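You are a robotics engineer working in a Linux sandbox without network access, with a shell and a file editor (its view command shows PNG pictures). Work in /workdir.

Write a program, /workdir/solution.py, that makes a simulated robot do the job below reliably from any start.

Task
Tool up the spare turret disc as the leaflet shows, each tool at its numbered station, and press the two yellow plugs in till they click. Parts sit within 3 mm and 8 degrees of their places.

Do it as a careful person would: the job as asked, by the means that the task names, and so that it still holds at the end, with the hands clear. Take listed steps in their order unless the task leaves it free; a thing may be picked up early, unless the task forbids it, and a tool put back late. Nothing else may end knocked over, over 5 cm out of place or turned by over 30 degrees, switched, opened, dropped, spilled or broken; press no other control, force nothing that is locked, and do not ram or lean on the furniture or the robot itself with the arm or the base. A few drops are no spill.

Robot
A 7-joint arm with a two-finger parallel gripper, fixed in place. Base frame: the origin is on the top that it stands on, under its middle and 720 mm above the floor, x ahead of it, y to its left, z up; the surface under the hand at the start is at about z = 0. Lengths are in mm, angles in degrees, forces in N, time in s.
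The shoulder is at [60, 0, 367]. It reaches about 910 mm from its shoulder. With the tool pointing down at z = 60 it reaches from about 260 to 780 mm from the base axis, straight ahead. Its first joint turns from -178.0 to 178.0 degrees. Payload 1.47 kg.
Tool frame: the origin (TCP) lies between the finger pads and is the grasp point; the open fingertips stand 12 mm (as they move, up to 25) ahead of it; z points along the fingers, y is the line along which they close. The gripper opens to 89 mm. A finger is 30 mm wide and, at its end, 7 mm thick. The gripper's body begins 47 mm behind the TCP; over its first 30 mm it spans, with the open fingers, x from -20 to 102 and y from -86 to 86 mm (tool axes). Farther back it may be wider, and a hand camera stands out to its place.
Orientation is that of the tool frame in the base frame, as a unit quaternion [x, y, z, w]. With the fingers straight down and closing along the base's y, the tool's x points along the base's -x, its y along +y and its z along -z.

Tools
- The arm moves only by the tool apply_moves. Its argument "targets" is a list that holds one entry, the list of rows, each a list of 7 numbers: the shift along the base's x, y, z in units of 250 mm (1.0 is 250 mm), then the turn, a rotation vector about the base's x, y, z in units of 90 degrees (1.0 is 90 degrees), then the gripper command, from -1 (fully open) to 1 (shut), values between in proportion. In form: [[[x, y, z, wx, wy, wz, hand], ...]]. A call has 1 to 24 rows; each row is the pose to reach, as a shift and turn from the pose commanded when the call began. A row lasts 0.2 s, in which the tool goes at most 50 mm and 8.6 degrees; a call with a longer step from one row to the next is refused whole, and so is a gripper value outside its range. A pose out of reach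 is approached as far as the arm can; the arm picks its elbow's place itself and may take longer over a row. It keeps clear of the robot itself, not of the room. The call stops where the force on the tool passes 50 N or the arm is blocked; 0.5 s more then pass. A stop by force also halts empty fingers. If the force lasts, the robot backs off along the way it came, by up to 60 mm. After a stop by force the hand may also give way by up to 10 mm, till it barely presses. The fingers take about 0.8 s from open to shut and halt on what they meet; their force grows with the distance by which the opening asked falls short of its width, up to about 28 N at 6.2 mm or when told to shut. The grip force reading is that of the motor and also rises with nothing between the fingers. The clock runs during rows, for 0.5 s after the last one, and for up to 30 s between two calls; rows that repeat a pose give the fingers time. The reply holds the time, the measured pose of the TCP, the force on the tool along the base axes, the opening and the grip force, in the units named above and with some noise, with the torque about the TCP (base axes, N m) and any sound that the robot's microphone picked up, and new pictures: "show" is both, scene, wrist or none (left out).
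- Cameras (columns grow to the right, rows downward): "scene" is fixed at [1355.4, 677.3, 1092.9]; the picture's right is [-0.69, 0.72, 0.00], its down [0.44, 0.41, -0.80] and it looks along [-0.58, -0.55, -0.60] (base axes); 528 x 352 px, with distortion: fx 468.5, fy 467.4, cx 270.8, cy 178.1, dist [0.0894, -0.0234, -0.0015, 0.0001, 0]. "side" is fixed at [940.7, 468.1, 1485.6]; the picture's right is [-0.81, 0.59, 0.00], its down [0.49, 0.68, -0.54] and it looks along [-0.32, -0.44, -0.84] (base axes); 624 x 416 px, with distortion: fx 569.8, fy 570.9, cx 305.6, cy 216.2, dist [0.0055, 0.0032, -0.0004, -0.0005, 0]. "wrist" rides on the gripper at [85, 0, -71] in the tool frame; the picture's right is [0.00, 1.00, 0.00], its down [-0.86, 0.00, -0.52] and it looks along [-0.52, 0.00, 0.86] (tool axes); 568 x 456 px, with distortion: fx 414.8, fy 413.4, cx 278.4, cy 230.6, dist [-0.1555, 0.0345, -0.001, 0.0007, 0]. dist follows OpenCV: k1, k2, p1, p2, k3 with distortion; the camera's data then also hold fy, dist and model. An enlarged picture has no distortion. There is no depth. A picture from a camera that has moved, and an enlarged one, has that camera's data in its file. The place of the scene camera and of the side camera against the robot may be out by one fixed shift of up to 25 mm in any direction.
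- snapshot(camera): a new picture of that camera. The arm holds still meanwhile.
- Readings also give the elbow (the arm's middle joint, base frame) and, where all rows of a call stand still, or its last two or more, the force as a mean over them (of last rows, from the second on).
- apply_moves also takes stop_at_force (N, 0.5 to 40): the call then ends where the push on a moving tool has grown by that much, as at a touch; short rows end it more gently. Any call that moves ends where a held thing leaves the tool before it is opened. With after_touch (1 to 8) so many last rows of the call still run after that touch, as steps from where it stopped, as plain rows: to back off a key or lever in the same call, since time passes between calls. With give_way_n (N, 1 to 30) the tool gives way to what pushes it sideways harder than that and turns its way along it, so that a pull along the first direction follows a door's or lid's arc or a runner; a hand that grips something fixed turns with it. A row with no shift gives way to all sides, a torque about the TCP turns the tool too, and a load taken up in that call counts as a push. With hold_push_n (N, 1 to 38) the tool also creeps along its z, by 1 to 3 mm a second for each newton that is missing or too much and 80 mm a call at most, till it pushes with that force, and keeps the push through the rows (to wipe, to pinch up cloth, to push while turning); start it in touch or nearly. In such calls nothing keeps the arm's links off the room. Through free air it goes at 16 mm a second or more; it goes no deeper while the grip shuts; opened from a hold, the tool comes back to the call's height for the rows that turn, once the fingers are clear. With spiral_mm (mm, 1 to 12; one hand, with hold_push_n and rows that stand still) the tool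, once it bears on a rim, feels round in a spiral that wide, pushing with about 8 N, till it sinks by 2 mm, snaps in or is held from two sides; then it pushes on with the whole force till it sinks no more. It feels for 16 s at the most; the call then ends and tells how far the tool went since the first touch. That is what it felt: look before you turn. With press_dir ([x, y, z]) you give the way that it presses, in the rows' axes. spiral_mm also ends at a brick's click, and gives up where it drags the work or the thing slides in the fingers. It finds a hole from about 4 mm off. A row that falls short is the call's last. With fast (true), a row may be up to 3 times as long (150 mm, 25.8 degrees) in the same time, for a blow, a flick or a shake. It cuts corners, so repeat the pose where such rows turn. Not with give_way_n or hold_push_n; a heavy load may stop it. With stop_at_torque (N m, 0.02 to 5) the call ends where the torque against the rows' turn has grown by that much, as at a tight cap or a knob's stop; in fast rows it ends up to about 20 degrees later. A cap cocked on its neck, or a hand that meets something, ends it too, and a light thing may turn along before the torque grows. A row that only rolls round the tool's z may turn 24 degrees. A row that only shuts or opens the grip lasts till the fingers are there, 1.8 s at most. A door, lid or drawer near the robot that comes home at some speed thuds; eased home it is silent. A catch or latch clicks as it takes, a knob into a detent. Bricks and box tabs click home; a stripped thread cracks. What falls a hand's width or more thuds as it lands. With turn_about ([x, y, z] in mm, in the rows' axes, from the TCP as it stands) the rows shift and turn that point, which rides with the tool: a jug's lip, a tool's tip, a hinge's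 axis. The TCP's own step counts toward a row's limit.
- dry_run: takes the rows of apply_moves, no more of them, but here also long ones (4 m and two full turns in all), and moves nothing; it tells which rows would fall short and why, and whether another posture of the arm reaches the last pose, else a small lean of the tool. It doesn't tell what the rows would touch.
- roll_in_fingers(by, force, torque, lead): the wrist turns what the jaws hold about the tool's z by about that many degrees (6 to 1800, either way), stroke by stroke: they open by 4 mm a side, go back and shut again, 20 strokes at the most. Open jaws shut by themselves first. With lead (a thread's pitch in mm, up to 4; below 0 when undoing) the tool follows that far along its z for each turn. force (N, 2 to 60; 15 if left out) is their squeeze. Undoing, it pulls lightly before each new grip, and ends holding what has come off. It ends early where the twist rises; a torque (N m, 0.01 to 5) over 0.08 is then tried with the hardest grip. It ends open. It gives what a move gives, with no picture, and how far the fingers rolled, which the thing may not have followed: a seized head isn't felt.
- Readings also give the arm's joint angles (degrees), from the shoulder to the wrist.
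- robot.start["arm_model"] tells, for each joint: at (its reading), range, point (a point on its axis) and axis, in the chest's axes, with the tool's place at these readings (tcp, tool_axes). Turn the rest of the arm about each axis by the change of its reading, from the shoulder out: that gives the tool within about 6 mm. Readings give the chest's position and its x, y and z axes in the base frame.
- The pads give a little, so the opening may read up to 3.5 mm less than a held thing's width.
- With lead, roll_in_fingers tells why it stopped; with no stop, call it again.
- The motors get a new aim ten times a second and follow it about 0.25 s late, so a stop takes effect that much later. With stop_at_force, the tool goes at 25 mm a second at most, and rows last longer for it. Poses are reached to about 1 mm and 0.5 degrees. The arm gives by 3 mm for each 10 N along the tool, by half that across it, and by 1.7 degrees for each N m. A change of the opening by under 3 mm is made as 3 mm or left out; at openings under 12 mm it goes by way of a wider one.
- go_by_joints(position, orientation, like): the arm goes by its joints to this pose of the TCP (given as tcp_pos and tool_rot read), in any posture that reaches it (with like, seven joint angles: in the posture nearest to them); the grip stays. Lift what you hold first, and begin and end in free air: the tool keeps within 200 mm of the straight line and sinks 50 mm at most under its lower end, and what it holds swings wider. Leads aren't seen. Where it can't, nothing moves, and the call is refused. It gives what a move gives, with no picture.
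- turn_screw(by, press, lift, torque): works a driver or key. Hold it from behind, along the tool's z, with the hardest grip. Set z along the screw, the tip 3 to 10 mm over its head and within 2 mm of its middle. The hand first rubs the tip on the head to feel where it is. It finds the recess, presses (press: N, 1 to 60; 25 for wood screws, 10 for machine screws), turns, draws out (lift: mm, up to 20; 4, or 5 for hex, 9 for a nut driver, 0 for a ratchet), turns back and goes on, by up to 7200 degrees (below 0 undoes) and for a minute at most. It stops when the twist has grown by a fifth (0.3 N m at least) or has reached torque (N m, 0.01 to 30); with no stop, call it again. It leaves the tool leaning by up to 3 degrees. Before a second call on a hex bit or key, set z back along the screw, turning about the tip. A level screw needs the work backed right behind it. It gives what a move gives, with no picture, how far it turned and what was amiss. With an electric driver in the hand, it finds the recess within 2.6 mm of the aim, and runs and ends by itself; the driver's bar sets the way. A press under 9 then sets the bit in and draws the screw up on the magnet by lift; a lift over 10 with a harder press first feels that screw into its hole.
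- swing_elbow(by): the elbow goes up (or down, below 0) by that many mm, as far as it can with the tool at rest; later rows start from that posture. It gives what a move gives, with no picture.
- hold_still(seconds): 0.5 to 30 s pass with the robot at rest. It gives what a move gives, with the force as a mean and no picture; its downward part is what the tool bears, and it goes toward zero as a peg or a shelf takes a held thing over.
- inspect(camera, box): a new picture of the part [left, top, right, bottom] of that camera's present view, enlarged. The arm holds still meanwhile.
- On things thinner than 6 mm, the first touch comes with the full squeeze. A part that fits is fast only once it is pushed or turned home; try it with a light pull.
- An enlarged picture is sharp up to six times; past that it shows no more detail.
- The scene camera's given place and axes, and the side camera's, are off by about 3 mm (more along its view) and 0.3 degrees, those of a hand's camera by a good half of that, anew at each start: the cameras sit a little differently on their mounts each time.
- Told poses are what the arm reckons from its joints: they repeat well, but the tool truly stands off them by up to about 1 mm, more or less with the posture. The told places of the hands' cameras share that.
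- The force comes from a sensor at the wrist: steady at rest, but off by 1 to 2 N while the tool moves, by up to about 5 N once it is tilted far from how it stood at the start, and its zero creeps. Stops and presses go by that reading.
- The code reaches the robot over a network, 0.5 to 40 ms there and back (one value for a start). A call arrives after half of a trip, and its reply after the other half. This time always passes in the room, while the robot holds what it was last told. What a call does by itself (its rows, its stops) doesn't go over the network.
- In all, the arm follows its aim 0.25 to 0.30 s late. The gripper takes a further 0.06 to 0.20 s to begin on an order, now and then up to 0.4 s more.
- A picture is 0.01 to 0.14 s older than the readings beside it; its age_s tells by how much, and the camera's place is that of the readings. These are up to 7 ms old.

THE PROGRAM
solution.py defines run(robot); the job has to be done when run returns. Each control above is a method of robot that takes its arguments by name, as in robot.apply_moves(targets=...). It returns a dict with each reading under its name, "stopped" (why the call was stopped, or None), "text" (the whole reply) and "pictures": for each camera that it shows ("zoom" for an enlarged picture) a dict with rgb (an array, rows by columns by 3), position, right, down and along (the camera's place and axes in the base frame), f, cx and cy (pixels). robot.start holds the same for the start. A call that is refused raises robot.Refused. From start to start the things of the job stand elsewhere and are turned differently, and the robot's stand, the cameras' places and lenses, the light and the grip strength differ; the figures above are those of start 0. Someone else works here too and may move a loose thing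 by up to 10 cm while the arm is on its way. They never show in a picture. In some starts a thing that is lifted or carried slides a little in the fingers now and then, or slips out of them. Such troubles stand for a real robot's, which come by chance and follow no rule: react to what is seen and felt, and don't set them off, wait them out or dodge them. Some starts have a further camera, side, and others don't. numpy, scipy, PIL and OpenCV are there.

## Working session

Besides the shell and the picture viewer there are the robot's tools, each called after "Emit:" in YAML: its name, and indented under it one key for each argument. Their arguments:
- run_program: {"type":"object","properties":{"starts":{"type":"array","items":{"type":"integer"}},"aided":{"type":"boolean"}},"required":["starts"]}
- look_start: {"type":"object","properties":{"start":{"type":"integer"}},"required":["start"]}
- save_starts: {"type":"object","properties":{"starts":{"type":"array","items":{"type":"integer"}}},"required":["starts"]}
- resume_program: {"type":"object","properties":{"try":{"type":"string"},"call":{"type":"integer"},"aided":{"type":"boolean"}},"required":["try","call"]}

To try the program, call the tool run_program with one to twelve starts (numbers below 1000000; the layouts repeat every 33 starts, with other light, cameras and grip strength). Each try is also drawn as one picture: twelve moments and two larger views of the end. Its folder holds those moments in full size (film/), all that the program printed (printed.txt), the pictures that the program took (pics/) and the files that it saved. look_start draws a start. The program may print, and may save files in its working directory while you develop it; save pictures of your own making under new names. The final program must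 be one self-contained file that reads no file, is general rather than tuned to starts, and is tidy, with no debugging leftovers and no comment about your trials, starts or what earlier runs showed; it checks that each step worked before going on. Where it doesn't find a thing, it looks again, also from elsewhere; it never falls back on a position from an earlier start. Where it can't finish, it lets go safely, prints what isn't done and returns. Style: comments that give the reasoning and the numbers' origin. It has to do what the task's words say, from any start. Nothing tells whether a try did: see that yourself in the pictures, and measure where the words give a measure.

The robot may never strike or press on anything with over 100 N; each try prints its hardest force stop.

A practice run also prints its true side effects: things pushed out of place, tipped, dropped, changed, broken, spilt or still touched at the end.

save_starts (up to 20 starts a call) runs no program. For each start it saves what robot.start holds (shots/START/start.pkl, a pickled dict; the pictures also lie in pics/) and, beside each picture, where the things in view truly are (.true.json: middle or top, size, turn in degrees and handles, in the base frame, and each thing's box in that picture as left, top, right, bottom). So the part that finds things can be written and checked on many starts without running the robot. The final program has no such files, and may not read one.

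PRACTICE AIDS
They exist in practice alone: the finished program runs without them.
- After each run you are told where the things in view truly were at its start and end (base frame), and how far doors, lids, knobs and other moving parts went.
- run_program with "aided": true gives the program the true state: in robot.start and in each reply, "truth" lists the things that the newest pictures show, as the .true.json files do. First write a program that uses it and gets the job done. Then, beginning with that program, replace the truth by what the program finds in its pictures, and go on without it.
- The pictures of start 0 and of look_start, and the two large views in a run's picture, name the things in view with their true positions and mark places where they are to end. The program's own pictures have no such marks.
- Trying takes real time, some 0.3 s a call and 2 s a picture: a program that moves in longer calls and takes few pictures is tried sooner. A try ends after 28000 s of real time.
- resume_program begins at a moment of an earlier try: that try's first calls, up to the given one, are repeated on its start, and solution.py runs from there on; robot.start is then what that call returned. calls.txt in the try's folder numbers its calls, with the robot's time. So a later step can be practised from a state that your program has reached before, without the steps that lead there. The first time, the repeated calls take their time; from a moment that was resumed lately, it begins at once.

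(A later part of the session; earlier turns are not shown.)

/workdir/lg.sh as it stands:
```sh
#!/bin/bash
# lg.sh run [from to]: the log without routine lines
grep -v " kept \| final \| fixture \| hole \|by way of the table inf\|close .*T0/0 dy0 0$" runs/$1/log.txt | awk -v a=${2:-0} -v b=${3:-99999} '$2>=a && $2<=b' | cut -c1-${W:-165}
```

```bash
cd /workdir && grep -h -o "spiral_mm.*" runs/0[2-3]*/moves.txt | sed 's/\[[-0-9 ]*\] /J /' | cut -c1-330 | head -60; echo; grep -c spiral runs/02[3-7]*/moves.txt | awk -F: '{s+=$2} END {print s, NR}'
```

```text
spiral_mm': 4} -> [186.7, -344.6, 87.3] [0.1, -1.0, 0.8] 18.0 J the tool went since the first touch: [0.2, -0.4, -6.2] stopped in row 8: it sank and bears again, or is held from two sides; the commanded pose is now the measured one
spiral_mm': 4} -> [181.0, -211.4, 76.7] [-0.2, 0.1, -2.1] 36.0 J the tool went since the first touch: [-1.8, 1.0, -28.2] stopped in row 8: it sank and bears again, or is held from two sides; the commanded pose is now the measured one
spiral_mm': 4} -> [361.7, -295.6, 149.4] [0.0, -1.3, 6.1] 11.9 J the tool went since the first touch: [4.6, 0.1, -3.9] stops so far: 1, the hardest at 50 N
spiral_mm': 4} -> [286.8, -294.0, 87.9] [-0.3, -0.5, 0.4] 18.0 J the tool went since the first touch: [-0.6, -0.5, -6.9] stopped in row 8: it sank and bears again, or is held from two sides; the commanded pose is now the measured one
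spiral_mm': 4} -> [187.4, -294.7, 85.0] [0.3, -0.4, 1.0] 18.0 J the tool went since the first touch: [-0.4, 0.8, -7.1] stopped in row 8: it sank and bears again, or is held from two sides; the commanded pose is now the measured one
spiral_mm': 4} -> [186.5, -344.6, 86.6] [-0.1, -0.5, 1.3] 18.0 J the tool went since the first touch: [-0.5, 0.0, -6.6] stopped in row 8: it sank and bears again, or is held from two sides; the commanded pose is now the measured one
spiral_mm': 4} -> [314.2, -217.5, 85.0] [1.0, -2.2, 7.4] 17.6 J the tool went since the first touch: [-0.2, -0.3, -4.7]
spiral_mm': 4} -> [250.6, -370.2, 109.1] [0.1, 1.0, 1.0] 27.6 J the tool went since the first touch: [-0.2, 1.0, -18.5] stopped in row 8: it sank and bears again, or is held from two sides; the commanded pose is now the measured one
spiral_mm': 4} -> [137.7, -347.2, 86.4] [0.5, 0.0, 0.8] 18.0 J the tool went since the first touch: [-0.3, 0.0, -7.3] stopped in row 8: it sank and bears again, or is held from two sides; the commanded pose is now the measured one
spiral_mm': 4} -> [212.0, -186.9, 77.1] [-0.3, 0.3, -2.6] 39.6 J the tool went since the first touch: [1.2, 0.9, -28.0] stopped in row 8: it sank and bears again, or is held from two sides; the commanded pose is now the measured one
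spiral_mm': 4} -> [136.3, -346.5, 87.2] [-0.6, 0.0, 1.3] 17.7 J the tool went since the first touch: [-0.2, 0.6, -7.0] stopped in row 8: it sank and bears again, or is held from two sides; the commanded pose is now the measured one
spiral_mm': 4} -> [264.6, -217.3, 86.6] [0.6, -0.5, 0.7] 17.9 J the tool went since the first touch: [1.0, 0.6, -7.0] stopped in row 8: it sank and bears again, or is held from two sides; the commanded pose is now the measured one
spiral_mm': 4} -> [197.8, -189.1, 77.8] [0.3, -0.5, -2.9] 40.0 J the tool went since the first touch: [0.1, 1.0, -27.5] stopped in row 8: it sank and bears again, or is held from two sides; the commanded pose is now the measured one
spiral_mm': 4} -> [136.7, -295.8, 85.4] [0.5, -0.8, 0.4] 18.0 J the tool went since the first touch: [-0.4, -0.7, -6.9] stopped in row 8: it sank and bears again, or is held from two sides; the commanded pose is now the measured one
spiral_mm': 4} -> [265.5, -167.7, 86.2] [0.4, 0.3, 0.8] 17.6 J the tool went since the first touch: [-0.3, 0.7, -6.7] stops so far: 1, the hardest at 50 N stopped in row 8: it sank and bears again, or is held from two sides; the commanded pose is now the measured one
spiral_mm': 4} -> [236.4, -342.3, 88.1] [0.0, 1.2, 14.3] 18.0 J the tool went since the first touch: [-1.1, 1.9, -3.4]
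spiral_mm': 4} -> [298.4, -354.4, 129.9] [-1.0, 0.0, 4.3] 24.8 J the tool went since the first touch: [1.8, -0.3, -2.6] stops so far: 1, the hardest at 50 N
spiral_mm': 4} -> [236.1, -344.2, 87.6] [-0.1, -0.2, 1.0] 18.2 J the tool went since the first touch: [-0.2, 0.7, -7.0] stopped in row 8: it sank and bears again, or is held from two sides; the commanded pose is now the measured one
spiral_mm': 4} -> [234.1, -214.5, 78.9] [-0.4, 0.2, -3.0] 36.0 J the tool went since the first touch: [-1.3, 1.7, -28.5] stopped in row 8: it sank and bears again, or is held from two sides; the commanded pose is now the measured one
spiral_mm': 4} -> [407.0, -4.6, 85.8] [0.1, 0.1, 0.8] 17.9 J the tool went since the first touch: [-0.2, 0.4, -6.9] stopped in row 8: it sank and bears again, or is held from two sides; the commanded pose is now the measured one
spiral_mm': 4} -> [411.0, 175.7, 87.2] [-0.2, 0.4, 1.4] 17.9 J the tool went since the first touch: [0.3, 1.0, -6.7] stopped in row 8: it sank and bears again, or is held from two sides; the commanded pose is now the measured one
spiral_mm': 4} -> [345.7, 148.3, 79.4] [-0.5, 0.1, -2.4] 38.4 J the tool went since the first touch: [-1.8, 0.1, -26.9] stopped in row 8: it sank and bears again, or is held from two sides; the commanded pose is now the measured one
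spiral_mm': 4} -> [378.5, -111.7, 86.1] [0.8, -0.3, 0.9] 18.0 J the tool went since the first touch: [-1.6, -1.0, -8.2] stopped in row 8: it sank and bears again, or is held from two sides; the commanded pose is now the measured one
spiral_mm': 4} -> [375.9, 70.4, 86.6] [0.2, -0.4, 1.2] 18.0 J the tool went since the first touch: [-0.5, 0.8, -6.8] stopped in row 8: it sank and bears again, or is held from two sides; the commanded pose is now the measured one
spiral_mm': 4} -> [281.7, -20.7, 76.6] [0.2, -0.5, -4.5] 36.0 J the tool went since the first touch: [-2.0, -0.3, -27.4] stops so far: 1, the hardest at 50 N stopped in row 8: the force on the tool passed its limit at 50 N (the readings are from after the stop); the commanded pose is now the measured one
spiral_mm': 4} -> [311.9, 43.9, 85.1] [-2.1, -1.1, -1.4] 38.4 J the tool went since the first touch: [0.3, 0.5, -1.0] stops so far: 1, the hardest at 50 N
spiral_mm': 4} -> [313.7, -217.0, 86.1] [0.5, 0.5, 1.0] 18.1 J the tool went since the first touch: [-1.2, 0.4, -7.7] stopped in row 8: it sank and bears again, or is held from two sides; the commanded pose is now the measured one
spiral_mm': 4} -> [185.9, -216.2, 74.9] [-0.1, -0.5, -4.7] 35.9 J the tool went since the first touch: [-0.2, 0.5, -31.6] stops so far: 1, the hardest at 51 N stopped in row 8: the force on the tool passed its limit at 51 N (the readings are from after the stop); the commanded pose is now the measured one
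spiral_mm': 4} -> [250.8, -189.7, 77.7] [-0.4, 0.7, -2.8] 39.5 J the tool went since the first touch: [-0.1, 0.4, -27.6] stops so far: 1, the hardest at 51 N stopped in row 8: it sank and bears again, or is held from two sides; the commanded pose is now the measured one
spiral_mm': 4} -> [235.7, -293.2, 86.7] [0.4, -0.9, 1.2] 17.6 J the tool went since the first touch: [-0.5, -0.2, -6.6] stopped in row 8: it sank and bears again, or is held from two sides; the commanded pose is now the measured one
spiral_mm': 4} -> [364.2, -166.7, 87.3] [0.9, -0.3, 0.6] 18.0 J the tool went since the first touch: [0.9, 0.4, -6.6] stopped in row 8: it sank and bears again, or is held from two sides; the commanded pose is now the measured one
spiral_mm': 4} -> [236.2, -344.6, 86.8] [-0.2, 0.0, 0.8] 18.0 J the tool went since the first touch: [-0.5, 0.3, -6.7] stopped in row 8: it sank and bears again, or is held from two sides; the commanded pose is now the measured one
spiral_mm': 4} -> [363.2, -217.0, 88.0] [0.3, 0.1, 0.7] 18.0 J the tool went since the first touch: [0.3, 1.0, -7.0] stopped in row 8: it sank and bears again, or is held from two sides; the commanded pose is now the measured one
spiral_mm': 4} -> [371.4, -352.4, 81.4] [-3.1, 6.1, 6.5] 36.0 J the tool went since the first touch: [0.6, -1.1, 0.0]
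spiral_mm': 4} -> [407.5, -5.6, 87.2] [0.3, -0.6, 0.4] 18.0 J the tool went since the first touch: [0.0, -0.2, -6.3] stopped in row 8: it sank and bears again, or is held from two sides; the commanded pose is now the measured one
spiral_mm': 4} -> [409.5, 174.8, 87.0] [0.3, -0.3, 1.1] 18.0 J the tool went since the first touch: [0.1, 0.3, -4.2] stops so far: 1, the hardest at 50 N stopped in row 8: it sank and bears again, or is held from two sides; the commanded pose is now the measured one
spiral_mm': 4} -> [348.9, 19.8, 79.4] [-3.7, 0.0, 5.3] 38.5 J the tool went since the first touch: [0.3, -0.7, 0.0] stops so far: 1, the hardest at 50 N
spiral_mm': 4} -> [316.9, -168.5, 87.2] [0.4, 0.2, 0.9] 17.9 J the tool went since the first touch: [-0.3, 0.5, -6.6] stopped in row 8: it sank and bears again, or is held from two sides; the commanded pose is now the measured one
spiral_mm': 4} -> [248.8, -140.7, 77.9] [-0.2, 0.3, -3.4] 39.5 J the tool went since the first touch: [-1.0, 0.8, -27.5] stopped in row 8: it sank and bears again, or is held from two sides; the commanded pose is now the measured one
spiral_mm': 4} -> [235.3, -292.7, 86.1] [0.7, -0.2, 0.8] 17.5 J the tool went since the first touch: [-0.6, 0.6, -6.9] stopped in row 8: it sank and bears again, or is held from two sides; the commanded pose is now the measured one
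spiral_mm': 4} -> [363.1, -166.4, 87.4] [0.8, -0.6, 0.7] 18.0 J the tool went since the first touch: [0.7, 0.1, -6.6] stopped in row 8: it sank and bears again, or is held from two sides; the commanded pose is now the measured one
spiral_mm': 4} -> [298.3, -139.0, 78.0] [-0.2, -0.6, -3.2] 39.5 J the tool went since the first touch: [0.1, 0.9, 0.0] stopped in row 8: it sank and bears again, or is held from two sides; the commanded pose is now the measured one
spiral_mm': 4} -> [410.1, -6.0, 86.7] [0.5, 0.4, 0.4] 18.0 J the tool went since the first touch: [-1.9, -0.7, -8.2] stopped in row 8: it sank and bears again, or is held from two sides; the commanded pose is now the measured one
spiral_mm': 4} -> [236.6, -343.5, 85.6] [-0.3, 0.5, 11.3] 17.9 J the tool went since the first touch: [-0.2, -0.3, -5.1]
spiral_mm': 4} -> [234.7, -214.3, 78.9] [0.6, -1.1, -5.1] 36.1 J the tool went since the first touch: [-2.1, 2.2, -28.6] stopped in row 8: it sank and bears again, or is held from two sides; the commanded pose is now the measured one
spiral_mm': 4} -> [295.0, -188.1, 74.8] [10.7, 5.7, 0.8] 39.5 J the tool went since the first touch: [-1.0, 0.5, -0.7]
spiral_mm': 4} -> [388.0, -279.1, 108.9] [0.9, 0.2, -0.8] 28.1 J the tool went since the first touch: [-1.8, 0.2, 0.4] stopped in row 8: it sank and bears again, or is held from two sides; the commanded pose is now the measured one
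spiral_mm': 4} -> [236.5, -343.3, 88.6] [0.4, -0.5, 1.0] 17.9 J the tool went since the first touch: [-0.6, 0.3, -6.5] stopped in row 8: it sank and bears again, or is held from two sides; the commanded pose is now the measured one
spiral_mm': 4} -> [234.3, -213.9, 79.2] [-0.5, 0.3, -2.9] 35.8 J the tool went since the first touch: [-0.7, 0.5, -27.7] stopped in row 8: it sank and bears again, or is held from two sides; the commanded pose is now the measured one
spiral_mm': 4} -> [362.8, -341.3, 77.1] [-13.3, -1.1, 6.5] 35.8 J the tool went since the first touch: [0.6, -0.1, 0.2]
spiral_mm': 4} -> [236.0, -343.6, 88.5] [0.7, -0.3, 1.2] 18.0 J the tool went since the first touch: [-0.5, 0.6, -6.6] stopped in row 8: it sank and bears again, or is held from two sides; the commanded pose is now the measured one
spiral_mm': 4} -> [364.2, -217.0, 88.6] [0.7, 0.2, 0.9] 18.0 J the tool went since the first touch: [0.4, 0.2, -6.3] stopped in row 8: it sank and bears again, or is held from two sides; the commanded pose is now the measured one
spiral_mm': 4} -> [240.0, -220.3, 79.9] [0.1, 0.2, -2.9] 36.0 J the tool went since the first touch: [-0.8, 1.1, -27.6] stopped in row 8: it sank and bears again, or is held from two sides; the commanded pose is now the measured one
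spiral_mm': 4} -> [371.6, -351.0, 80.9] [0.5, -0.6, -2.8] 36.0 J the tool went since the first touch: [1.0, -0.4, 0.2] stopped in row 8: it sank and bears again, or is held from two sides; the commanded pose is now the measured one
spiral_mm': 4} -> [410.5, -4.6, 87.6] [0.2, -0.1, 0.3] 18.1 J the tool went since the first touch: [-0.2, -0.1, -6.7] stopped in row 8: it sank and bears again, or is held from two sides; the commanded pose is now the measured one
spiral_mm': 4} -> [325.9, 84.8, 76.6] [0.9, 0.2, -4.3] 35.9 J the tool went since the first touch: [-2.3, -0.2, -27.9] stopped in row 8: it sank and bears again, or is held from two sides; the commanded pose is now the measured one
spiral_mm': 4} -> [285.5, -293.4, 86.6] [1.7, 1.7, 9.6] 18.0 J the tool went since the first touch: [-1.4, 1.1, -4.1]
spiral_mm': 4} -> [303.0, -148.2, 78.1] [-3.9, -4.1, 10.1] 42.8 J the tool went since the first touch: [-0.2, 0.5, -0.6]
spiral_mm': 4} -> [259.1, -280.6, 78.9] [0.2, -0.2, -2.5] 39.1 J the tool went since the first touch: [-0.8, 0.4, 0.0] stopped in row 8: it sank and bears again, or is held from two sides; the commanded pose is now the measured one
spiral_mm': 4} -> [260.0, -281.9, 130.0] [0.8, -1.1, 0.8] 12.1 J the tool went since the first touch: [-1.6, 2.3, -39.5] stopped in row 8: it sank and bears again, or is held from two sides; the commanded pose is now the measured one

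97 43
```

```bash
cd /workdir && grep -h "stopped" runs/0[2-3]*/moves.txt | sed 's/.*stopped/stopped/' | sed 's/[0-9.]\+/N/g' | sort | uniq -c | sort -rn | head -20; grep -h "hardest" runs/0[23]*/printed.txt | head -3; grep "passed\|50 N" runs/0[2-3]*/moves.txt | cut -c1-420 | head -40
```

```text
    868 stopped in row N: the force on the tool changed by as much as was asked; the commanded pose now lies on the row's line, as far along as the tool got
    137 stopped in row N: it sank and bears again, or is held from two sides; the commanded pose is now the measured one
     29 stopped in row N: the held thing left the tool; the commanded pose is now the measured one
     12 stopped in row N: the force on the tool passed its limit at N N (the readings are from after the stop); the commanded pose is now the measured one
runs/023_start10/moves.txt:182  290.2 1 [0.0 0.0 -37.6] [0.0 0.0 0.0] {'stop_at_force': 8} -> [251.6, -191.6, 80.0] [0.5, -1.0, -2.9] 38.9 [-43 4 -1 168 1 8 -16] stops so far: 1, the hardest at 50 N stopped in row 1: the force on the tool passed its limit at 50 N (the readings are from after the stop); the commanded pose is now the measured one
runs/023_start10/moves.txt:183  291.4 1 [0.0 0.0 0.0] [0.0 0.0 0.0]  -> [251.6, -191.6, 79.9] [0.6, -0.8, 0.0] 58.3 [-43 4 -1 168 1 8 -16] stops so far: 1, the hardest at 50 N
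runs/023_start10/moves.txt:184  292.9 5 [0.0 0.0 75.0] [0.0 0.0 0.0]  -> [251.2, -191.7, 155.1] [0.4, -1.2, -0.2] 58.3 [-44 -18 -2 168 -1 30 -14] stops so far: 1, the hardest at 50 N
runs/023_start10/moves.txt:186  294.4 4 [70.3 106.3 6.5] [-0.3 -0.2 6.4]  -> [321.1, -85.0, 161.6] [0.6, -0.9, -0.3] 88.9 [-28 -19 12 167 7 32 1] stops so far: 1, the hardest at 50 N
runs/023_start10/moves.txt:188  297.4 12 [5.6 71.1 -13.8] [-4.3 15.5 79.3]  -> [327.2, -13.4, 147.7] [0.6, -0.8, -0.2] 88.9 [-13 -11 18 162 -14 39 -40] stops so far: 1, the hardest at 50 N
runs/023_start10/moves.txt:190  303.4 11 [-40.5 -58.0 -9.5] [3.0 -7.5 -69.1]  -> [286.7, -72.1, 138.3] [0.3, -0.9, -0.7] 58.0 [-27 -16 11 169 5 34 -8] stops so far: 1, the hardest at 50 N
runs/023_start10/moves.txt:192  307.2 2 [-0.2 0.7 -80.1] [-0.2 0.1 -0.2] {'stop_at_force': 7} -> [286.7, -71.3, 58.6] [0.0, -0.5, -0.2] 58.0 [-28 8 8 168 -9 11 2] stops so far: 1, the hardest at 50 N
runs/023_start10/moves.txt:193  308.9 1 [0.0 0.0 0.0] [0.0 0.0 0.0]  -> [286.6, -71.3, 58.6] [0.3, -0.9, -0.3] 39.6 [-28 8 8 168 -9 11 2] stops so far: 1, the hardest at 50 N
runs/023_start10/moves.txt:194  310.2 4 [0.0 0.0 35.0] [-0.0 0.0 -0.0]  -> [286.7, -70.8, 93.7] [0.5, -1.0, -3.6] 39.6 [-29 -3 12 169 1 21 -5] stops so far: 1, the hardest at 50 N
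runs/023_start10/moves.txt:195  311.4 3 [0.0 0.0 59.8] [-0.0 0.0 -0.0]  -> [286.3, -71.0, 153.0] [0.3, -0.3, -3.4] 39.6 [-29 -20 14 168 7 39 -9] stops so far: 1, the hardest at 50 N
runs/023_start10/moves.txt:196  313.9 10 [54.1 -208.7 2.2] [-0.1 0.2 -62.1]  -> [340.4, -279.9, 154.9] [0.3, -0.5, -3.5] 39.6 [-46 8 0 138 5 41 25] stops so far: 1, the hardest at 50 N
runs/023_start10/moves.txt:197  314.9 2 [-0.0 0.2 -21.4] [0.2 -0.3 -0.0]  -> [340.8, -279.3, 133.2] [0.8, -0.9, -3.2] 39.6 [-46 12 0 138 6 37 24] stops so far: 1, the hardest at 50 N
runs/023_start10/moves.txt:199  316.1 2 [-1.5 0.2 -14.8] [0.1 -0.7 0.4]  -> [339.4, -280.0, 119.2] [0.5, -0.7, -3.0] 39.6 [-47 14 0 139 7 34 22] stops so far: 1, the hardest at 50 N
runs/023_start10/moves.txt:201  317.4 2 [-0.6 0.6 -5.8] [0.1 -0.2 -0.2]  -> [338.4, -279.2, 112.9] [0.9, -1.0, -3.5] 39.6 [-47 14 0 139 8 33 22] stops so far: 1, the hardest at 50 N
runs/023_start10/moves.txt:202  319.3 1 [0.0 0.0 -33.3] [-0.0 -0.0 0.0] {'stop_at_force': 8} -> [339.2, -279.0, 80.4] [2.5, -2.3, -2.8] 39.6 [-47 20 1 139 9 28 21] stops so far: 1, the hardest at 50 N
runs/023_start10/moves.txt:203  320.2 1 [0.0 0.0 0.0] [0.0 0.0 0.0]  -> [338.5, -278.6, 80.4] [0.3, -1.2, -0.1] 58.3 [-47 20 1 139 9 28 21] stops so far: 1, the hardest at 50 N
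runs/023_start10/moves.txt:204  321.8 5 [0.0 0.0 75.0] [0.0 0.0 0.0]  -> [338.1, -278.8, 155.0] [0.5, -1.0, 0.0] 58.3 [-46 8 -1 139 7 40 23] stops so far: 1, the hardest at 50 N
runs/023_start10/moves.txt:206  323.1 3 [17.1 -34.5 27.4] [-7.2 -1.5 8.9]  -> [355.8, -313.6, 182.4] [0.3, -1.2, -0.6] 88.9 [-46 6 -1 136 1 38 19] stops so far: 1, the hardest at 50 N
runs/023_start10/moves.txt:208  326.7 15 [14.6 53.3 0.0] [-0.3 -0.5 100.4]  -> [370.6, -259.4, 182.5] [0.2, -1.2, -0.5] 88.9 [-45 2 5 142 0 37 -74] stops so far: 1, the hardest at 50 N
runs/023_start10/moves.txt:210  336.9 17 [-244.0 -70.1 326.9] [-6.7 -16.0 -112.0]  -> [126.0, -330.3, 509.6] [0.4, -0.8, -0.4] 88.9 [-84 -38 3 124 2 78 -2] stops so far: 1, the hardest at 50 N
runs/023_start10/moves.txt:212  339.2 8 [214.1 144.6 -0.2] [-0.1 -0.1 45.2]  -> [340.9, -185.3, 508.7] [0.2, -1.2, -0.3] 88.9 [-62 -41 18 124 15 81 -15] stops so far: 1, the hardest at 50 N
runs/023_start10/moves.txt:214  341.4 8 [48.5 252.2 0.7] [0.3 -0.1 44.8]  -> [388.7, 67.1, 509.5] [0.7, -1.3, 0.1] 88.9 [-40 -48 29 123 28 86 -27] stops so far: 1, the hardest at 50 N
runs/023_start10/moves.txt:218  346.1 7 [81.3 210.2 -51.9] [11.1 -6.6 4.9]  -> [326.6, 491.1, 457.3] [0.4, -1.4, -0.2] 88.9 [56 -5 5 112 1 46 -0] stops so far: 1, the hardest at 50 N
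runs/023_start10/moves.txt:220  348.4 8 [209.4 -199.7 0.1] [0.0 -0.3 -29.9]  -> [536.2, 290.2, 457.6] [0.2, -0.9, 0.1] 88.9 [40 -6 -8 112 -2 46 1] stops so far: 1, the hardest at 50 N
runs/023_start10/moves.txt:222  350.6 8 [81.7 -275.9 -0.2] [0.2 0.0 -30.0]  -> [617.8, 14.7, 457.5] [0.3, -1.0, -0.1] 88.9 [23 -6 -21 112 -3 46 2] stops so far: 1, the hardest at 50 N
runs/023_start10/moves.txt:224  352.8 8 [-67.6 -281.4 -0.1] [-0.2 -0.1 -30.2]  -> [550.0, -266.7, 456.9] [0.7, -1.1, -0.2] 88.9 [14 -7 -40 112 -8 46 6] stops so far: 1, the hardest at 50 N
runs/023_start10/moves.txt:228  357.3 8 [-277.0 -81.3 0.4] [0.1 0.0 -30.0]  -> [73.5, -557.7, 457.5] [0.3, -1.1, 0.1] 88.9 [-70 -6 -18 112 -2 46 2] stops so far: 1, the hardest at 50 N
runs/023_start10/moves.txt:230  359.7 8 [-280.4 67.3 -0.1] [-0.1 0.2 -30.1]  -> [-206.2, -489.9, 457.4] [0.3, -0.9, -0.1] 88.9 [-89 -6 -28 112 -5 46 4] stops so far: 1, the hardest at 50 N
runs/023_start10/moves.txt:234  375.4 5 [143.8 -53.8 -0.5] [0.5 -0.2 26.5]  -> [18.2, -334.0, 509.0] [0.6, -1.3, -0.2] 88.9 [-107 -38 6 124 5 79 -5] stops so far: 1, the hardest at 50 N
runs/023_start10/moves.txt:236  377.6 8 [248.2 68.8 0.4] [-0.4 -0.4 44.9]  -> [266.5, -265.3, 508.8] [0.5, -0.8, -0.1] 88.9 [-86 -42 20 124 18 82 -17] stops so far: 1, the hardest at 50 N
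runs/023_start10/moves.txt:238  380.1 8 [127.0 223.9 0.6] [-0.3 0.1 45.0]  -> [393.0, -40.8, 510.1] [0.8, -1.2, 0.0] 88.9 [-56 -46 27 123 26 86 -26] stops so far: 1, the hardest at 50 N
runs/023_start10/moves.txt:242  384.7 7 [143.5 173.1 -52.1] [8.5 -9.7 4.9]  -> [467.7, 379.9, 457.0] [0.6, -1.1, 0.3] 88.9 [39 -5 3 112 1 46 -0] stops so far: 1, the hardest at 50 N
runs/023_start10/moves.txt:244  386.8 8 [136.3 -255.0 0.4] [-0.2 -0.4 -29.8]  -> [605.2, 124.2, 457.8] [0.8, -1.1, -0.1] 88.9 [23 -5 -10 112 -1 45 0] stops so far: 1, the hardest at 50 N
runs/023_start10/moves.txt:246  389.2 8 [-11.8 -288.1 -0.4] [-0.0 0.1 -30.2]  -> [592.7, -163.7, 457.4] [0.3, -1.0, 0.5] 88.9 [7 -6 -23 112 -4 45 3] stops so far: 1, the hardest at 50 N
runs/023_start10/moves.txt:248  391.4 8 [-152.7 -245.1 0.0] [0.1 -0.0 -29.8]  -> [439.8, -408.1, 457.3] [0.4, -0.8, 0.5] 88.9 [-8 -7 -37 112 -7 45 5] stops so far: 1, the hardest at 50 N
runs/023_start10/moves.txt:252  395.8 8 [-288.5 10.1 0.5] [0.1 0.2 -29.9]  -> [-103.9, -533.6, 457.5] [0.3, -0.8, 0.7] 88.9 [-86 -6 -20 112 -4 46 2] stops so far: 1, the hardest at 50 N
runs/023_start10/moves.txt:254  397.9 8 [-245.2 153.5 -0.1] [-0.5 -0.1 -30.1]  -> [-349.1, -380.3, 457.6] [0.4, -1.2, 0.4] 88.9 [-105 -6 -30 112 -5 45 3] stops so far: 1, the hardest at 50 N
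runs/023_start10/moves.txt:258  417.8 16 [331.5 -266.1 -362.5] [14.7 -6.1 57.9]  -> [126.1, -472.7, 147.4] [0.5, -0.9, 0.6] 88.9 [-105 20 23 126 -13 37 11] stops so far: 1, the hardest at 50 N
runs/023_start10/moves.txt:260  421.3 15 [30.7 45.8 -0.3] [-0.2 -0.4 100.3]  -> [157.5, -427.1, 146.9] [0.5, -0.8, 0.2] 88.9 [-121 17 43 135 -21 34 -78] stops so far: 1, the hardest at 50 N
runs/023_start10/moves.txt:264  430.0 2 [0.3 0.6 -80.4] [0.0 -0.3 0.2] {'stop_at_force': 7} -> [122.9, -435.2, 46.7] [0.6, -1.2, 0.1] 46.1 [-80 29 -2 134 3 17 2] stops so far: 1, the hardest at 50 N
```

```bash
cd /workdir && grep "passed its limit" runs/0[2-3]*/moves.txt | sed 's/stops so far.*limit at/LIMIT/; s/(the readings.*//; s/runs.//; s/moves.txt://' | cut -c1-260; echo; for r in runs/02[4-7]_* runs/030_*; do echo -n "$(grep -c spiral_mm $r/moves.txt) "; done; echo; grep -h -B1 "left after spiral" runs/02[5-7]_*/log.txt runs/030_*/log.txt | grep -v "^--" | cut -c1-150 | head -60
```

```text
023_start10/182  290.2 1 [0.0 0.0 -37.6] [0.0 0.0 0.0] {'stop_at_force': 8} -> [251.6, -191.6, 80.0] [0.5, -1.0, -2.9] 38.9 [-43 4 -1 168 1 8 -16] LIMIT 50 N 
023_start11/ 79  136.3 8 [0.0 0.0 0.0] [0.0 0.0 0.0] {'hold_push_n': 28, 'press_dir': [0, 0, -1], 'give_way_n': 2} -> [412.0, -164.5, 93.9] [-1.4, 0.3, 1.6] 0.0 [-26 15 1 146 -1 20 6] heard: snap LIMIT 50 N 
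023_start6/ 54  100.4 8 [0.0 0.0 0.0] [0.0 0.0 0.0] {'hold_push_n': 28, 'press_dir': [0, 0, -1], 'give_way_n': 2} -> [136.0, -290.0, 93.9] [0.2, 0.4, -0.1] 0.0 [-70 4 -5 163 2 14 -2] heard: snap LIMIT 50 N 
023_start7/232  378.1 1 [0.0 0.0 -38.7] [-0.0 0.0 -0.0] {'stop_at_force': 8} -> [210.3, -279.3, 79.5] [0.1, -0.8, -2.4] 38.8 [-53 10 -8 159 5 12 10] LIMIT 50 N 
024_start15/120  211.5 8 [0.0 0.0 0.0] [0.0 0.0 0.0] {'hold_push_n': 10, 'press_dir': [0, 0, -1], 'spiral_mm': 4} -> [281.7, -20.7, 76.6] [0.2, -0.5, -4.5] 36.0 [4 0 -9 172 -3 15 -3] the tool went since the first touch: [-2.0, -0.3, -27.4] LIMIT 50 N 
024_start17/ 99  166.1 8 [0.0 0.0 0.0] [0.0 0.0 0.0] {'hold_push_n': 10, 'press_dir': [0, 0, -1], 'spiral_mm': 4} -> [185.9, -216.2, 74.9] [-0.1, -0.5, -4.7] 35.9 [-74 3 12 173 -9 3 -8] the tool went since the first touch: [-0.2, 0.5, -31.6] LIMIT 51 N 
024_start20/ 54   97.7 8 [0.0 0.0 0.0] [0.0 0.0 0.0] {'hold_push_n': 22, 'press_dir': [0, 0, -1], 'give_way_n': 2} -> [410.3, -4.8, 94.2] [0.7, -0.2, 0.6] 0.0 [5 10 -6 154 3 17 -3] heard: snap LIMIT 50 N 
024_start22/220  368.0 2 [-1.3 -0.1 -80.0] [-0.0 -0.3 0.4] {'stop_at_force': 7} -> [172.3, -82.7, 51.8] [0.2, 0.9, -0.4] 33.2 [-43 17 23 163 -42 42 9] LIMIT 50 N 
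027_start36/101  189.5 8 [0.0 0.0 0.0] [0.0 0.0 0.0] {'hold_push_n': 8, 'press_dir': [0, 0, -1], 'spiral_mm': 4} -> [117.4, -232.5, 76.3] [1.3, -2.0, -4.8] 42.8 [-30 4 -42 169 40 16 24] the tool went since the first touch: [-1.1, 1.3, -33.3] LIMIT 50 N 
027_start39/204  356.3 8 [0.0 0.0 0.0] [0.0 0.0 0.0] {'hold_push_n': 8, 'press_dir': [0, 0, -1], 'spiral_mm': 4} -> [108.8, -227.1, 78.9] [0.3, -0.6, -2.8] 39.5 [-48 0 -30 173 4 11 -6] the tool went since the first touch: [-2.0, 2.7, -15.1] LIMIT 50 N 
028_start44/266  493.9 13 [0.0 0.0 -37.2] [-0.0 -0.0 -0.0] {'stop_at_force': 8} -> [349.9, -139.7, 79.4] [-0.1, -0.3, -3.3] 38.4 [-16 10 -8 158 7 12 -1] LIMIT 50 N 
030_start55/240  439.7 8 [0.0 0.0 0.0] [0.0 0.0 0.0] {'hold_push_n': 4, 'press_dir': [0, 0, -1], 'spiral_mm': 4} -> [240.3, -170.9, 75.6] [1.8, -1.1, -4.4] 36.1 [-24 3 -16 172 11 4 -5] the tool went since the first touch: [-1.2, 1.1, -27.5] LIMIT 93 N 

4 0 3 2 3 3 2 3 1 4 3 4 2 2 2 3 3 2 3 2 2 1 1 0 0 5 2 1 4 1 2 3 2 6 4 4 3 2 4 3 5 
 47   87.1   .. the tool went since the first touch: [-0.6, 0.3, -6.5] stopped in row 8: it sank and bears again, or is held from two sides; the comma
 47   87.1 left after spiral 4.84
 97  167.6   .. the tool went since the first touch: [-0.7, 0.5, -27.7] stopped in row 8: it sank and bears again, or is held from two sides; the comm
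 97  167.6 left after spiral -0.63
118  219.2   .. the tool went since the first touch: [0.6, -0.1, 0.2]
118  219.2 left after spiral -0.19
 47   89.9   .. the tool went since the first touch: [-0.5, 0.6, -6.6] stopped in row 8: it sank and bears again, or is held from two sides; the comma
 47   89.9 left after spiral 5.17
 72  129.4   .. the tool went since the first touch: [0.4, 0.2, -6.3] stopped in row 8: it sank and bears again, or is held from two sides; the comman
 72  129.4 left after spiral 5.30
 97  172.8   .. the tool went since the first touch: [-0.8, 1.1, -27.6] stopped in row 8: it sank and bears again, or is held from two sides; the comm
 97  172.8 left after spiral -0.78
156  284.8   .. the tool went since the first touch: [1.0, -0.4, 0.2] stopped in row 8: it sank and bears again, or is held from two sides; the comman
156  284.8 left after spiral 0.41
 49   92.1   .. the tool went since the first touch: [-0.2, -0.1, -6.7] stopped in row 8: it sank and bears again, or is held from two sides; the comm
 49   92.1 left after spiral 4.50
 98  167.6   .. the tool went since the first touch: [-2.3, -0.2, -27.9] stopped in row 8: it sank and bears again, or is held from two sides; the com
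 98  167.6 left after spiral 0.32
 71  136.1   .. the tool went since the first touch: [-1.4, 1.1, -4.1]
 71  136.1 left after spiral 4.52
120  235.1   .. the tool went since the first touch: [-0.2, 0.5, -0.6]
120  235.1 left after spiral -0.17
217  356.5   .. the tool went since the first touch: [-0.8, 0.4, 0.0] stopped in row 8: it sank and bears again, or is held from two sides; the comman
217  356.5 left after spiral 0.27
401  661.3   .. the tool went since the first touch: [-1.6, 2.3, -39.5] stopped in row 8: it sank and bears again, or is held from two sides; the comm
401  661.3 left after spiral -3.53
117  198.6   .. the tool went since the first touch: [-0.5, 1.0, -27.8] stopped in row 8: it sank and bears again, or is held from two sides; the comm
117  198.6 left after spiral -1.03
179  313.0   .. the tool went since the first touch: [-0.2, 0.5, -0.1]
179  313.0 left after spiral 0.60
220  381.0   .. the tool went since the first touch: [-0.9, 0.1, 0.1] stopped in row 8: it sank and bears again, or is held from two sides; the comman
220  381.0 left after spiral -0.02
 48   87.1   .. the tool went since the first touch: [-0.1, 0.1, -5.1] stopped in row 8: it sank and bears again, or is held from two sides; the comma
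 48   87.1 left after spiral 4.73
 72  139.3   .. the tool went since the first touch: [-2.0, 1.3, -3.8]
 72  139.3 left after spiral 4.82
102  195.5   .. the tool went since the first touch: [-1.5, 0.6, -4.0] stopped in row 8: it sank and bears again, or is held from two sides; the comma
102  195.5 left after spiral -0.87
 72  127.8   .. the tool went since the first touch: [1.0, 1.9, -3.2] stopped in row 8: it sank and bears again, or is held from two sides; the comman
 72  127.8 left after spiral 9.30
 98  166.6   .. the tool went since the first touch: [-1.9, 2.0, -20.8] stopped in row 8: it sank and bears again, or is held from two sides; the comm
 98  166.6 left after spiral 6.03
127  250.6   .. the tool went since the first touch: [-0.6, 1.3, -0.3]
127  250.6 left after spiral -0.40
164  315.5   .. the tool went since the first touch: [-0.5, 0.2, -27.7] stopped in row 8: it sank and bears again, or is held from two sides; the comm
164  315.5 left after spiral -0.00
390  698.4   .. the tool went since the first touch: [3.1, 0.0, -3.6]
390  698.4 left after spiral 34.37
 48  104.9   .. the tool went since the first touch: [-1.7, 1.5, -4.9]
 48  104.9 left after spiral 6.31
 73  158.3   .. the tool went since the first touch: [-1.8, 0.5, -5.0]
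 73  158.3 left after spiral 6.17
 48   91.5   .. the tool went since the first touch: [-0.9, 0.4, -6.6] stopped in row 8: it sank and bears again, or is held from two sides; the comma
 48   91.5 left after spiral 5.69
 97  187.3   .. the tool went since the first touch: [-0.4, -0.2, -4.1]
 97  187.3 left after spiral -3.33
 97  180.2   .. the tool went since the first touch: [-0.9, 1.4, -8.3] stopped in row 8: it sank and bears again, or is held from two sides; the comma
 97  180.2 left after spiral -0.89
 71  153.0   .. the tool went since the first touch: [-1.5, 1.0, -4.2]
 71  153.0 left after spiral 4.96
```

```bash
cd /workdir && W=230 ./lg.sh 030_start55 405 450; sed -n '/^23[4-9] /p;/^24[0-2] /p' runs/030_start55/moves.txt | cut -c1-200; cat src/50_plan.py
```

```text
226  406.7     close square holder [ 564 -415   33] e[0.4 -0.5 -0.6] T0/0 dy-0 (3617.19 0.72 0.63)
226  406.7 direct 1.26
226  406.7 grasp 36 [-7.0 0.0 56.5] lean 0.00 0.00 gap 54.00 54.00 short 1.27 [-41 54 0 81 0 44 130] [-44 2 0 172 0 6 1]
228  412.7 hover [0.6 -0.2 0.0] 0.76 0.86 2402.40 square[564.0, -415.0, 33.0] y9 T0
230  418.1 gap 36.10 [0.2 0.0 -0.6]
235  425.7 held (0.57 (0.93 684.63)) choice 0 1.00 moved [-0.6 0.7 -0.5] -0.18 ERR [-1.7 0.8 -1.2] T0/1
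237  428.2 held (0.61 (0.98 943.31)) choice 0 1.00 moved [-0.1 0.1 -0.3] 0.19 ERR [-1.7 1.1 -1.3] T0/0
238  429.8 aim [-0.4 0.4] short 1.06 
239  431.4 left 26.75 square[228.0, -159.0, 94.0] y135 T0
240  439.7   .. the tool went since the first touch: [-1.2, 1.1, -27.5] stops so far: 1, the hardest at 93 N stopped in row 8: the force on the tool passed its limit at 93 N (the readings are from after the stop); the commanded po
240  439.7 left after spiral -1.15
243  442.4 after False 0.93 1957.53 square[226.0, -156.0, 53.0] y134 T0
248  447.4 claimed square holder at station 2
248  447.4     close square holder [ 226 -156   53] e[-0.6 -0.3 -0.5] T0/0 dy1 0
248  447.4 ==== square holder at station 6
234  425.7 2 [-0.3 -0.1 -20.3] [-0.4 0.0 0.3]  -> [240.0, -171.1, 144.4] [0.5, 0.0, -5.0] 36.1 [-32 -21 -15 173 -12 28 10]
236  428.2 1 [2.0 -1.6 -28.0] [0.3 -0.3 -0.3] {'stop_at_force': 8} -> [242.7, -173.7, 116.9] [0.6, -0.2, -4.7] 36.1 [-30 -12 -17 173 -10 18 8]
238  429.8 1 [-0.5 0.7 -5.2] [0.1 0.3 -0.1] {'stop_at_force': 8} -> [241.7, -172.9, 111.1] [0.6, 0.0, -4.9] 36.1 [-30 -10 -17 173 -9 17 8]
239  431.4 12 [0.0 0.0 -33.4] [0.0 0.0 -0.0] {'stop_at_force': 8} -> [241.3, -172.4, 103.4] [-0.3, 0.6, -3.6] 36.1 [-28 -7 -18 172 -8 15 6] stopped in row 5: the force on the tool changed by as much a
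240  439.7 8 [0.0 0.0 0.0] [0.0 0.0 0.0] {'hold_push_n': 4, 'press_dir': [0, 0, -1], 'spiral_mm': 4} -> [240.3, -170.9, 75.6] [1.8, -1.1, -4.4] 36.1 [-24 3 -16 172 11 4 -5] the tool went since the fir
241  440.8 1 [0.0 0.0 0.0] [0.0 0.0 0.0]  -> [240.4, -170.9, 74.3] [0.3, 0.0, 0.0] 53.6 [-24 3 -15 172 12 4 -6] stops so far: 1, the hardest at 93 N
242  442.4 5 [0.0 0.0 75.0] [-0.0 -0.0 0.0]  -> [240.4, -171.2, 149.3] [0.5, -0.1, -0.2] 53.6 [-25 -23 -24 173 -19 30 15] stops so far: 1, the hardest at 93 N


# ------------------------------------------------------------------ planning

# Choices are ranked by a cost: 1 is about what leaning the hand by 60 degrees is worth.

def is_on(table, points):
    return table.shape.distance(place(inverse(table.pose), points * [1, 1, 0] - Z)) < 0


class Space:
    """The free room over the bench, with these bodies on it.  Nothing moves sideways below `floor`."""

    def __init__(self, kinematics, bodies, floor):
        self.kinematics, self.floor = kinematics, floor
        self.relief = lru_cache(lambda margin: Relief(bodies, margin))

    def lift_for_arm(self, joints):
        """How much too low the forearm is, taken as 110 mm thick."""
        return 55 - self.relief(55).room(self.kinematics.forearm(joints))

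    def lift_to_cross(self, tools, joints, cloud):
        """How much too low these poses are for moving sideways."""
        points = place(tools, cloud)
        return np.max([25 - self.relief(14).room(points), self.floor - points[..., 2].min(1),
                       self.lift_for_arm(joints) + 20], axis=0)

    def postures(self, tools, guess=None):
        """The postures for these poses and their costs, which rise toward the limits and are infinite beyond."""
        joints, reached = self.kinematics.solve(tools, guess)
        spare = np.minimum(joints - self.kinematics.low, self.kinematics.high - joints)
        cost = 0.4 * np.exp(-spare / 15).sum(1) + 0.3 * ((joints[:, [2, 4, 6]] / [60, 90, 160]) ** 2).sum(1)
        return joints, np.where(reached & (self.lift_for_arm(joints) < 0), cost, np.inf)

    def viewpoints(self, about, joints, random):
        """Two poses and postures from which the camera has a close and open view of a place, from two sides."""
        yaw, pitch, distance = grid(np.arange(0, 360, 20) + 20 * random.random(), range(-15, 61, 15), (235, 290, 370)).T
        cameras = hand_rot(yaw, pitch) @ CAMERA_MOUNT[:3, :3]
        backs = -cameras[:, :, 2]
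        tools = pose(about + backs * distance[:, None], cameras) @ inverse(CAMERA_MOUNT)
        postures, cost = self.postures(tools)
        cost[self.lift_to_cross(tools, postures, hand_shape(OPEN).shell[::3]) > 0] = np.inf
        sights = about + ring(15, 0, n=6)[:, None] + backs[:, None, None] * np.arange(50, 235, 12)[:, None]
        cost += 4 * (self.relief(3).room(sights) < 0).mean(1) + distance / 70 + abs(angle_between(backs, Z) - 32) / 25
        for _ in range(2):
            k = np.argmin(cost + abs(postures - joints).max(1) / 100)
            if np.isfinite(cost[k]):
                joints = postures[k]
                yield tools[k], joints
                cost += np.maximum(42 - angle_between(backs, backs[k]), 0) / 8

    def free_spots(self, table, near):
        """A few places on the table, well apart, with room all round and in easy reach."""
        spots = cells_over((-700, -700), (700, 700), 20).reshape(-1, 2)
        spots = np.column_stack([spots, np.zeros(len(spots))])
        spots = spots[is_on(table, spots + ring(90, 0, n=8)[:, None]).all(0)]
        crowding = sum((self.relief(14).under(spots[:, None] + ring(r, 0)) > 1).mean(1) * weight
                       for r, weight in ((15, 1000), (40, 1000), (65, 10), (90, 3), (130, 1)))
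        cost = crowding + abs(norm((spots - self.kinematics.shoulder)[:, :2]) - 450) / 150 + norm(spots - near) / 500
        for _ in range(3):
            spot = spots[cost.argmin()]
            yield spot
            cost[norm(spots - spot) < 120] += 100


@lru_cache(None)
def grasps_on(kind, hold):
    """Poses of the tool in the part's frame that take it by this hold, and the cost of each.

    A good grasp has its contact spread wide, near the pads' middle and near the part's centre of weight,
    and does not show the part to the camera end on, for it would then hide both its foot and its hole.
    """
    frame = pose(hold.points.mean(0), swing(Y, hold.axis))
    contacts, outside = place(inverse(frame), hold.points), place(inverse(frame), kind.shell)
    proud = thinned(outside[abs(outside[:, 1]) > hold.width / 2 + 0.6] * [1, 0, 1], 2)
    weight = place(inverse(frame), kind.skin[0].mean(0)) * [1, 0, 1]
    across, _, along = abs(contacts).max(0)
    tips = grid(*(np.arange(-n, n + 1) * step for n, step in ((7, 2 + across / 10), (0, 0), (11, 1.5 + along / 11))))
    poses, costs = [], []
    for yaw, pitch in grid([0] if kind.turned and hold.axis is Y else [0, 180], np.arange(-180, 180, 7.5)):
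        R = hand_rot(yaw, pitch)
        on_pad, beside = ((points - tips[:, None]) @ R for points in (contacts, proud))
        # The pads are 30 by 38 mm; their outer 1.5 mm are not counted on.
        touching = (abs(on_pad[..., 0]) < 13.5) & (abs(on_pad[..., 2] + 19) < 17.5)
        good = (touching.sum(1) >= 4) & ~((abs(beside[..., 0]) < 16.5) & (beside[..., 2] < 1.5)).any(1)
        share = touching[good] / touching[good].sum(1, keepdims=True)
        centre = share @ contacts
        spread = 1.5 + (share * norm(contacts - centre[:, None])).sum(1)
        x, _, z = ((centre - tips[good]) @ R).T
        costs.append((4 + 0.08 * norm(centre - weight)) / spread + (x / 20) ** 2 + ((z + 15) / 22) ** 2)
        poses.append(frame @ pose(tips[good] - finger_tip(hold.width) * R[:, 2], R))
    poses = np.concatenate(poses)
    off_axis = angle_between(unit(place(poses, CAMERA_MOUNT[:3, 3]) - kind.middle), Z)
    return poses, np.concatenate(costs) + 0.7 * np.exp(-(off_axis / 14) ** 2)


@dataclass
class Reach:
    """The hand at a part: its pose and posture, its opening when off the part, and how far it stops short."""
    part: Body
    tool: np.ndarray
    joints: np.ndarray
    gap: float
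    short: float


class Site:
    """A part where it is or is to be, and how well the hand can get at it there with each grasp.

    With `may_drop` the hand may let go that much above: the part is in its hole by then and slides home.
    """
    # Play between finger and part, room kept round other things, and the cost of making do with so little.
    FITS = [(9, 7, 0.0), (5, 3, 0.4), (2.5, 1, 1.5)]
    STEEPEST = 68

    def __init__(self, space, part, may_drop=0, headroom=1.5):
        self.space, self.part, self.may_drop, self.headroom = space, part, may_drop, headroom
        self.itself = Relief([part], 1)
        self.known = {}

    def frames(self, hold):
        """The part's pose, and those that a turned part can as well be thought to have."""
        rolls = np.zeros(1)
        if self.part.shape.turned and hold.axis is Y:
            up = self.part.pose[2, :3]
            rolls = np.arange(0, 360, 15) if abs(up[2]) > 0.97 else heading(up) + np.array([0, 180])
        return self.part.pose @ pose(rot=turn(Z, rolls))

    def lean_cost(self, tools):
        """The hand comes straight down, so the fingers have to close along a fairly level line."""
        lean = angle_between(tools[..., :3, 2], -Z)
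        return np.where((lean < self.STEEPEST) & (abs(tools[..., 2, 1]) < 0.55), (lean / 60) ** 2, np.inf)

    def least_costs(self, hold):
        """What each grasp costs here at the very least."""
        frames = self.frames(hold)
        tools = frames[::len(frames) // 4 or 1, None] @ grasps_on(self.part.shape, hold)[0]
        tips = place(tools, grid((-15, 15), [0], [finger_tip(hold.width)]))
        return np.where(tips[..., 2].min(-1) > 1, self.lean_cost(tools), np.inf).min(0)

    def shortfall(self, tools, width, gap, margin, mind_part=True):
        """How much higher each pose would have to be for the hand to keep its headroom over other things."""
        hand = hand_shape(round(gap))
        short = np.zeros(len(tools))
        for cloud in (hand.corners, hand.shell):
            left = np.flatnonzero(short <= self.may_drop)
            for some in in_lots(left, 50):
                points = place(tools[some], cloud)
                # The tips swing forward as they close.
                ahead = max(finger_tip(width) - finger_tip(gap), 0) * tools[some, None, :3, 2]
                short[some] = np.maximum(self.headroom - self.space.relief(margin).room(points + ahead), 0)
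                short[some[mind_part & (self.itself.room(points) < 0)]] = np.inf
        return short

    def rate(self, hold, numbers):
        """The cost here of each of these grasps, and the reach that goes with it."""
        new = [k for k in numbers if (hold, k) not in self.known]
        if new:
            frames = self.frames(hold)
            tools = (frames @ grasps_on(self.part.shape, hold)[0][new, None]).reshape(-1, 4, 4)
            lean = self.lean_cost(tools)
            fit, short, gap = np.full((3, len(tools)), np.inf)
            overhang = 26 * abs(tools[:, 2, 1]).min()  # of a slanting side over the pad that is to go under it
            for play, margin, cost in self.FITS:
                left = np.flatnonzero(np.isfinite(lean) & (fit > cost))
                opening = min(hold.width + 2 * (play + overhang), OPEN)
                above = self.shortfall(tools[left], hold.width, opening, margin)
                costs = np.where(above <= self.may_drop, cost + 0.1 * above, np.inf)
                better = costs < fit[left]
                fit[left[better]], short[left[better]], gap[left[better]] = costs[better], above[better], opening
            left, joints = np.flatnonzero(np.isfinite(fit)), np.zeros((len(tools), 7))
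            if len(left):
                joints[left], cost = self.space.postures(raised(tools[left], short[left]))
                fit[left] += lean[left] + np.maximum(cost, self.space.postures(raised(tools[left], 80), joints[left])[1])
            for k, j in zip(new, fit.reshape(len(new), -1).argmin(1) + len(frames) * np.arange(len(new))):
                part = Body(self.part.shape, frames[j % len(frames)])
                self.known[hold, k] = fit[j], Reach(part, tools[j], joints[j], gap[j], short[j])
        return [self.known[hold, k] for k in numbers]


@dataclass
class Transfer:
    cost: float
    hold: Hold = None
    start: Reach = None
    end: Reach = None


def best_transfer(start, end, whim, most=9.0):
    """The cheapest way to take a part from one site to another in one grasp.

    Grasps are tried in the order of their least costs, till no better one can come.  `whim` adds
    to the costs, so that a second attempt need not repeat the first.
    """
    best = Transfer(most)
    for hold in start.part.shape.holds:
        own = grasps_on(start.part.shape, hold)[1]
        own = own + whim(len(own))
        least = own + start.least_costs(hold) + end.least_costs(hold) + 0.3
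        order = np.argsort(least)[:np.isfinite(least).sum()]
        while len(order) and least[order[0]] < best.cost:
            size = 24 if best.hold else 60
            numbers, order = order[:size], order[size:]
            starts = {k: rated for k, rated in zip(numbers, start.rate(hold, numbers)) if own[k] + rated[0] < best.cost}
            for (k, (there, taking)), (cost, leaving) in zip(starts.items(), end.rate(hold, list(starts))):
                if own[k] + there + cost < best.cost:
                    best = Transfer(own[k] + there + cost, hold, taking, leaving)
            if best.hold and len(order) and least[order[0]] > best.cost - 1.0:
                break
    return best if best.hold else Transfer(np.inf)


def best_shove(space, part, table, whim):
    """How the shut fingers can push a part to where it lies freer: their first pose, its posture and their shift.

    None if there is no such way.
    """
    def crowding(clouds):
        return sum((space.relief(margin).under(clouds) > clouds[..., 2] + 3).mean(-1) for margin in (7, 14, 25))

    points, heart = place(part.pose, part.shape.shell), place(part.pose, part.shape.heart)
    ways, lengths = grid(heading(part.pose[:3, 2]) + np.arange(0, 360, 15), (35, 60, 95, 140, 190)).T
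    alongs = turn(Z, ways) @ X
    shifts = alongs * lengths[:, None]
    crowded = crowding(points + shifts[:, None])
    costs = 2 * crowded + lengths / 100 + whim(len(ways)) + norm(heart + shifts - space.kinematics.shoulder) / 300
    useful = (crowded <= 0.6 * crowding(points)) & is_on(table, heart + shifts + 50 * alongs)
    hand, itself = hand_shape(0).shell, Relief([part], 2)
    for k in sorted(np.flatnonzero(useful), key=costs.take):
        path = np.linspace(0, 1, 18)[:, None, None] * (shifts[k] + 8 * alongs[k])
        if space.relief(-4).room(points + path).min() < -4:
            continue
        # The fingers are 30 mm thick either way.  They start 8 mm behind it and pass 3 mm over what it lies on.
        behind = heart + (((points - heart) @ alongs[k]).min() - 23) * alongs[k]
        behind[2] = max(points[:, 2].min(), 0) + 3 + finger_tip(0)
        for aside in (0, 6, -6, 12, -12):
            tools = pose(behind + aside * np.cross(Z, alongs[k]), hand_rot(ways[k] + np.arange(0, 360, 90)))
            joints, cost = space.postures(tools)
            for further in (pose(shifts[k]) @ tools, raised(tools, 80)):
                cost += space.postures(further, joints)[1]
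            for j in np.argsort(cost)[:np.isfinite(cost).sum()]:
                cloud = place(tools[j], hand)
                if itself.room(cloud) > 0 and space.relief(1).room(cloud + path).min() > 0:
                    return tools[j], joints[j], path[-1, 0]
    return None
```

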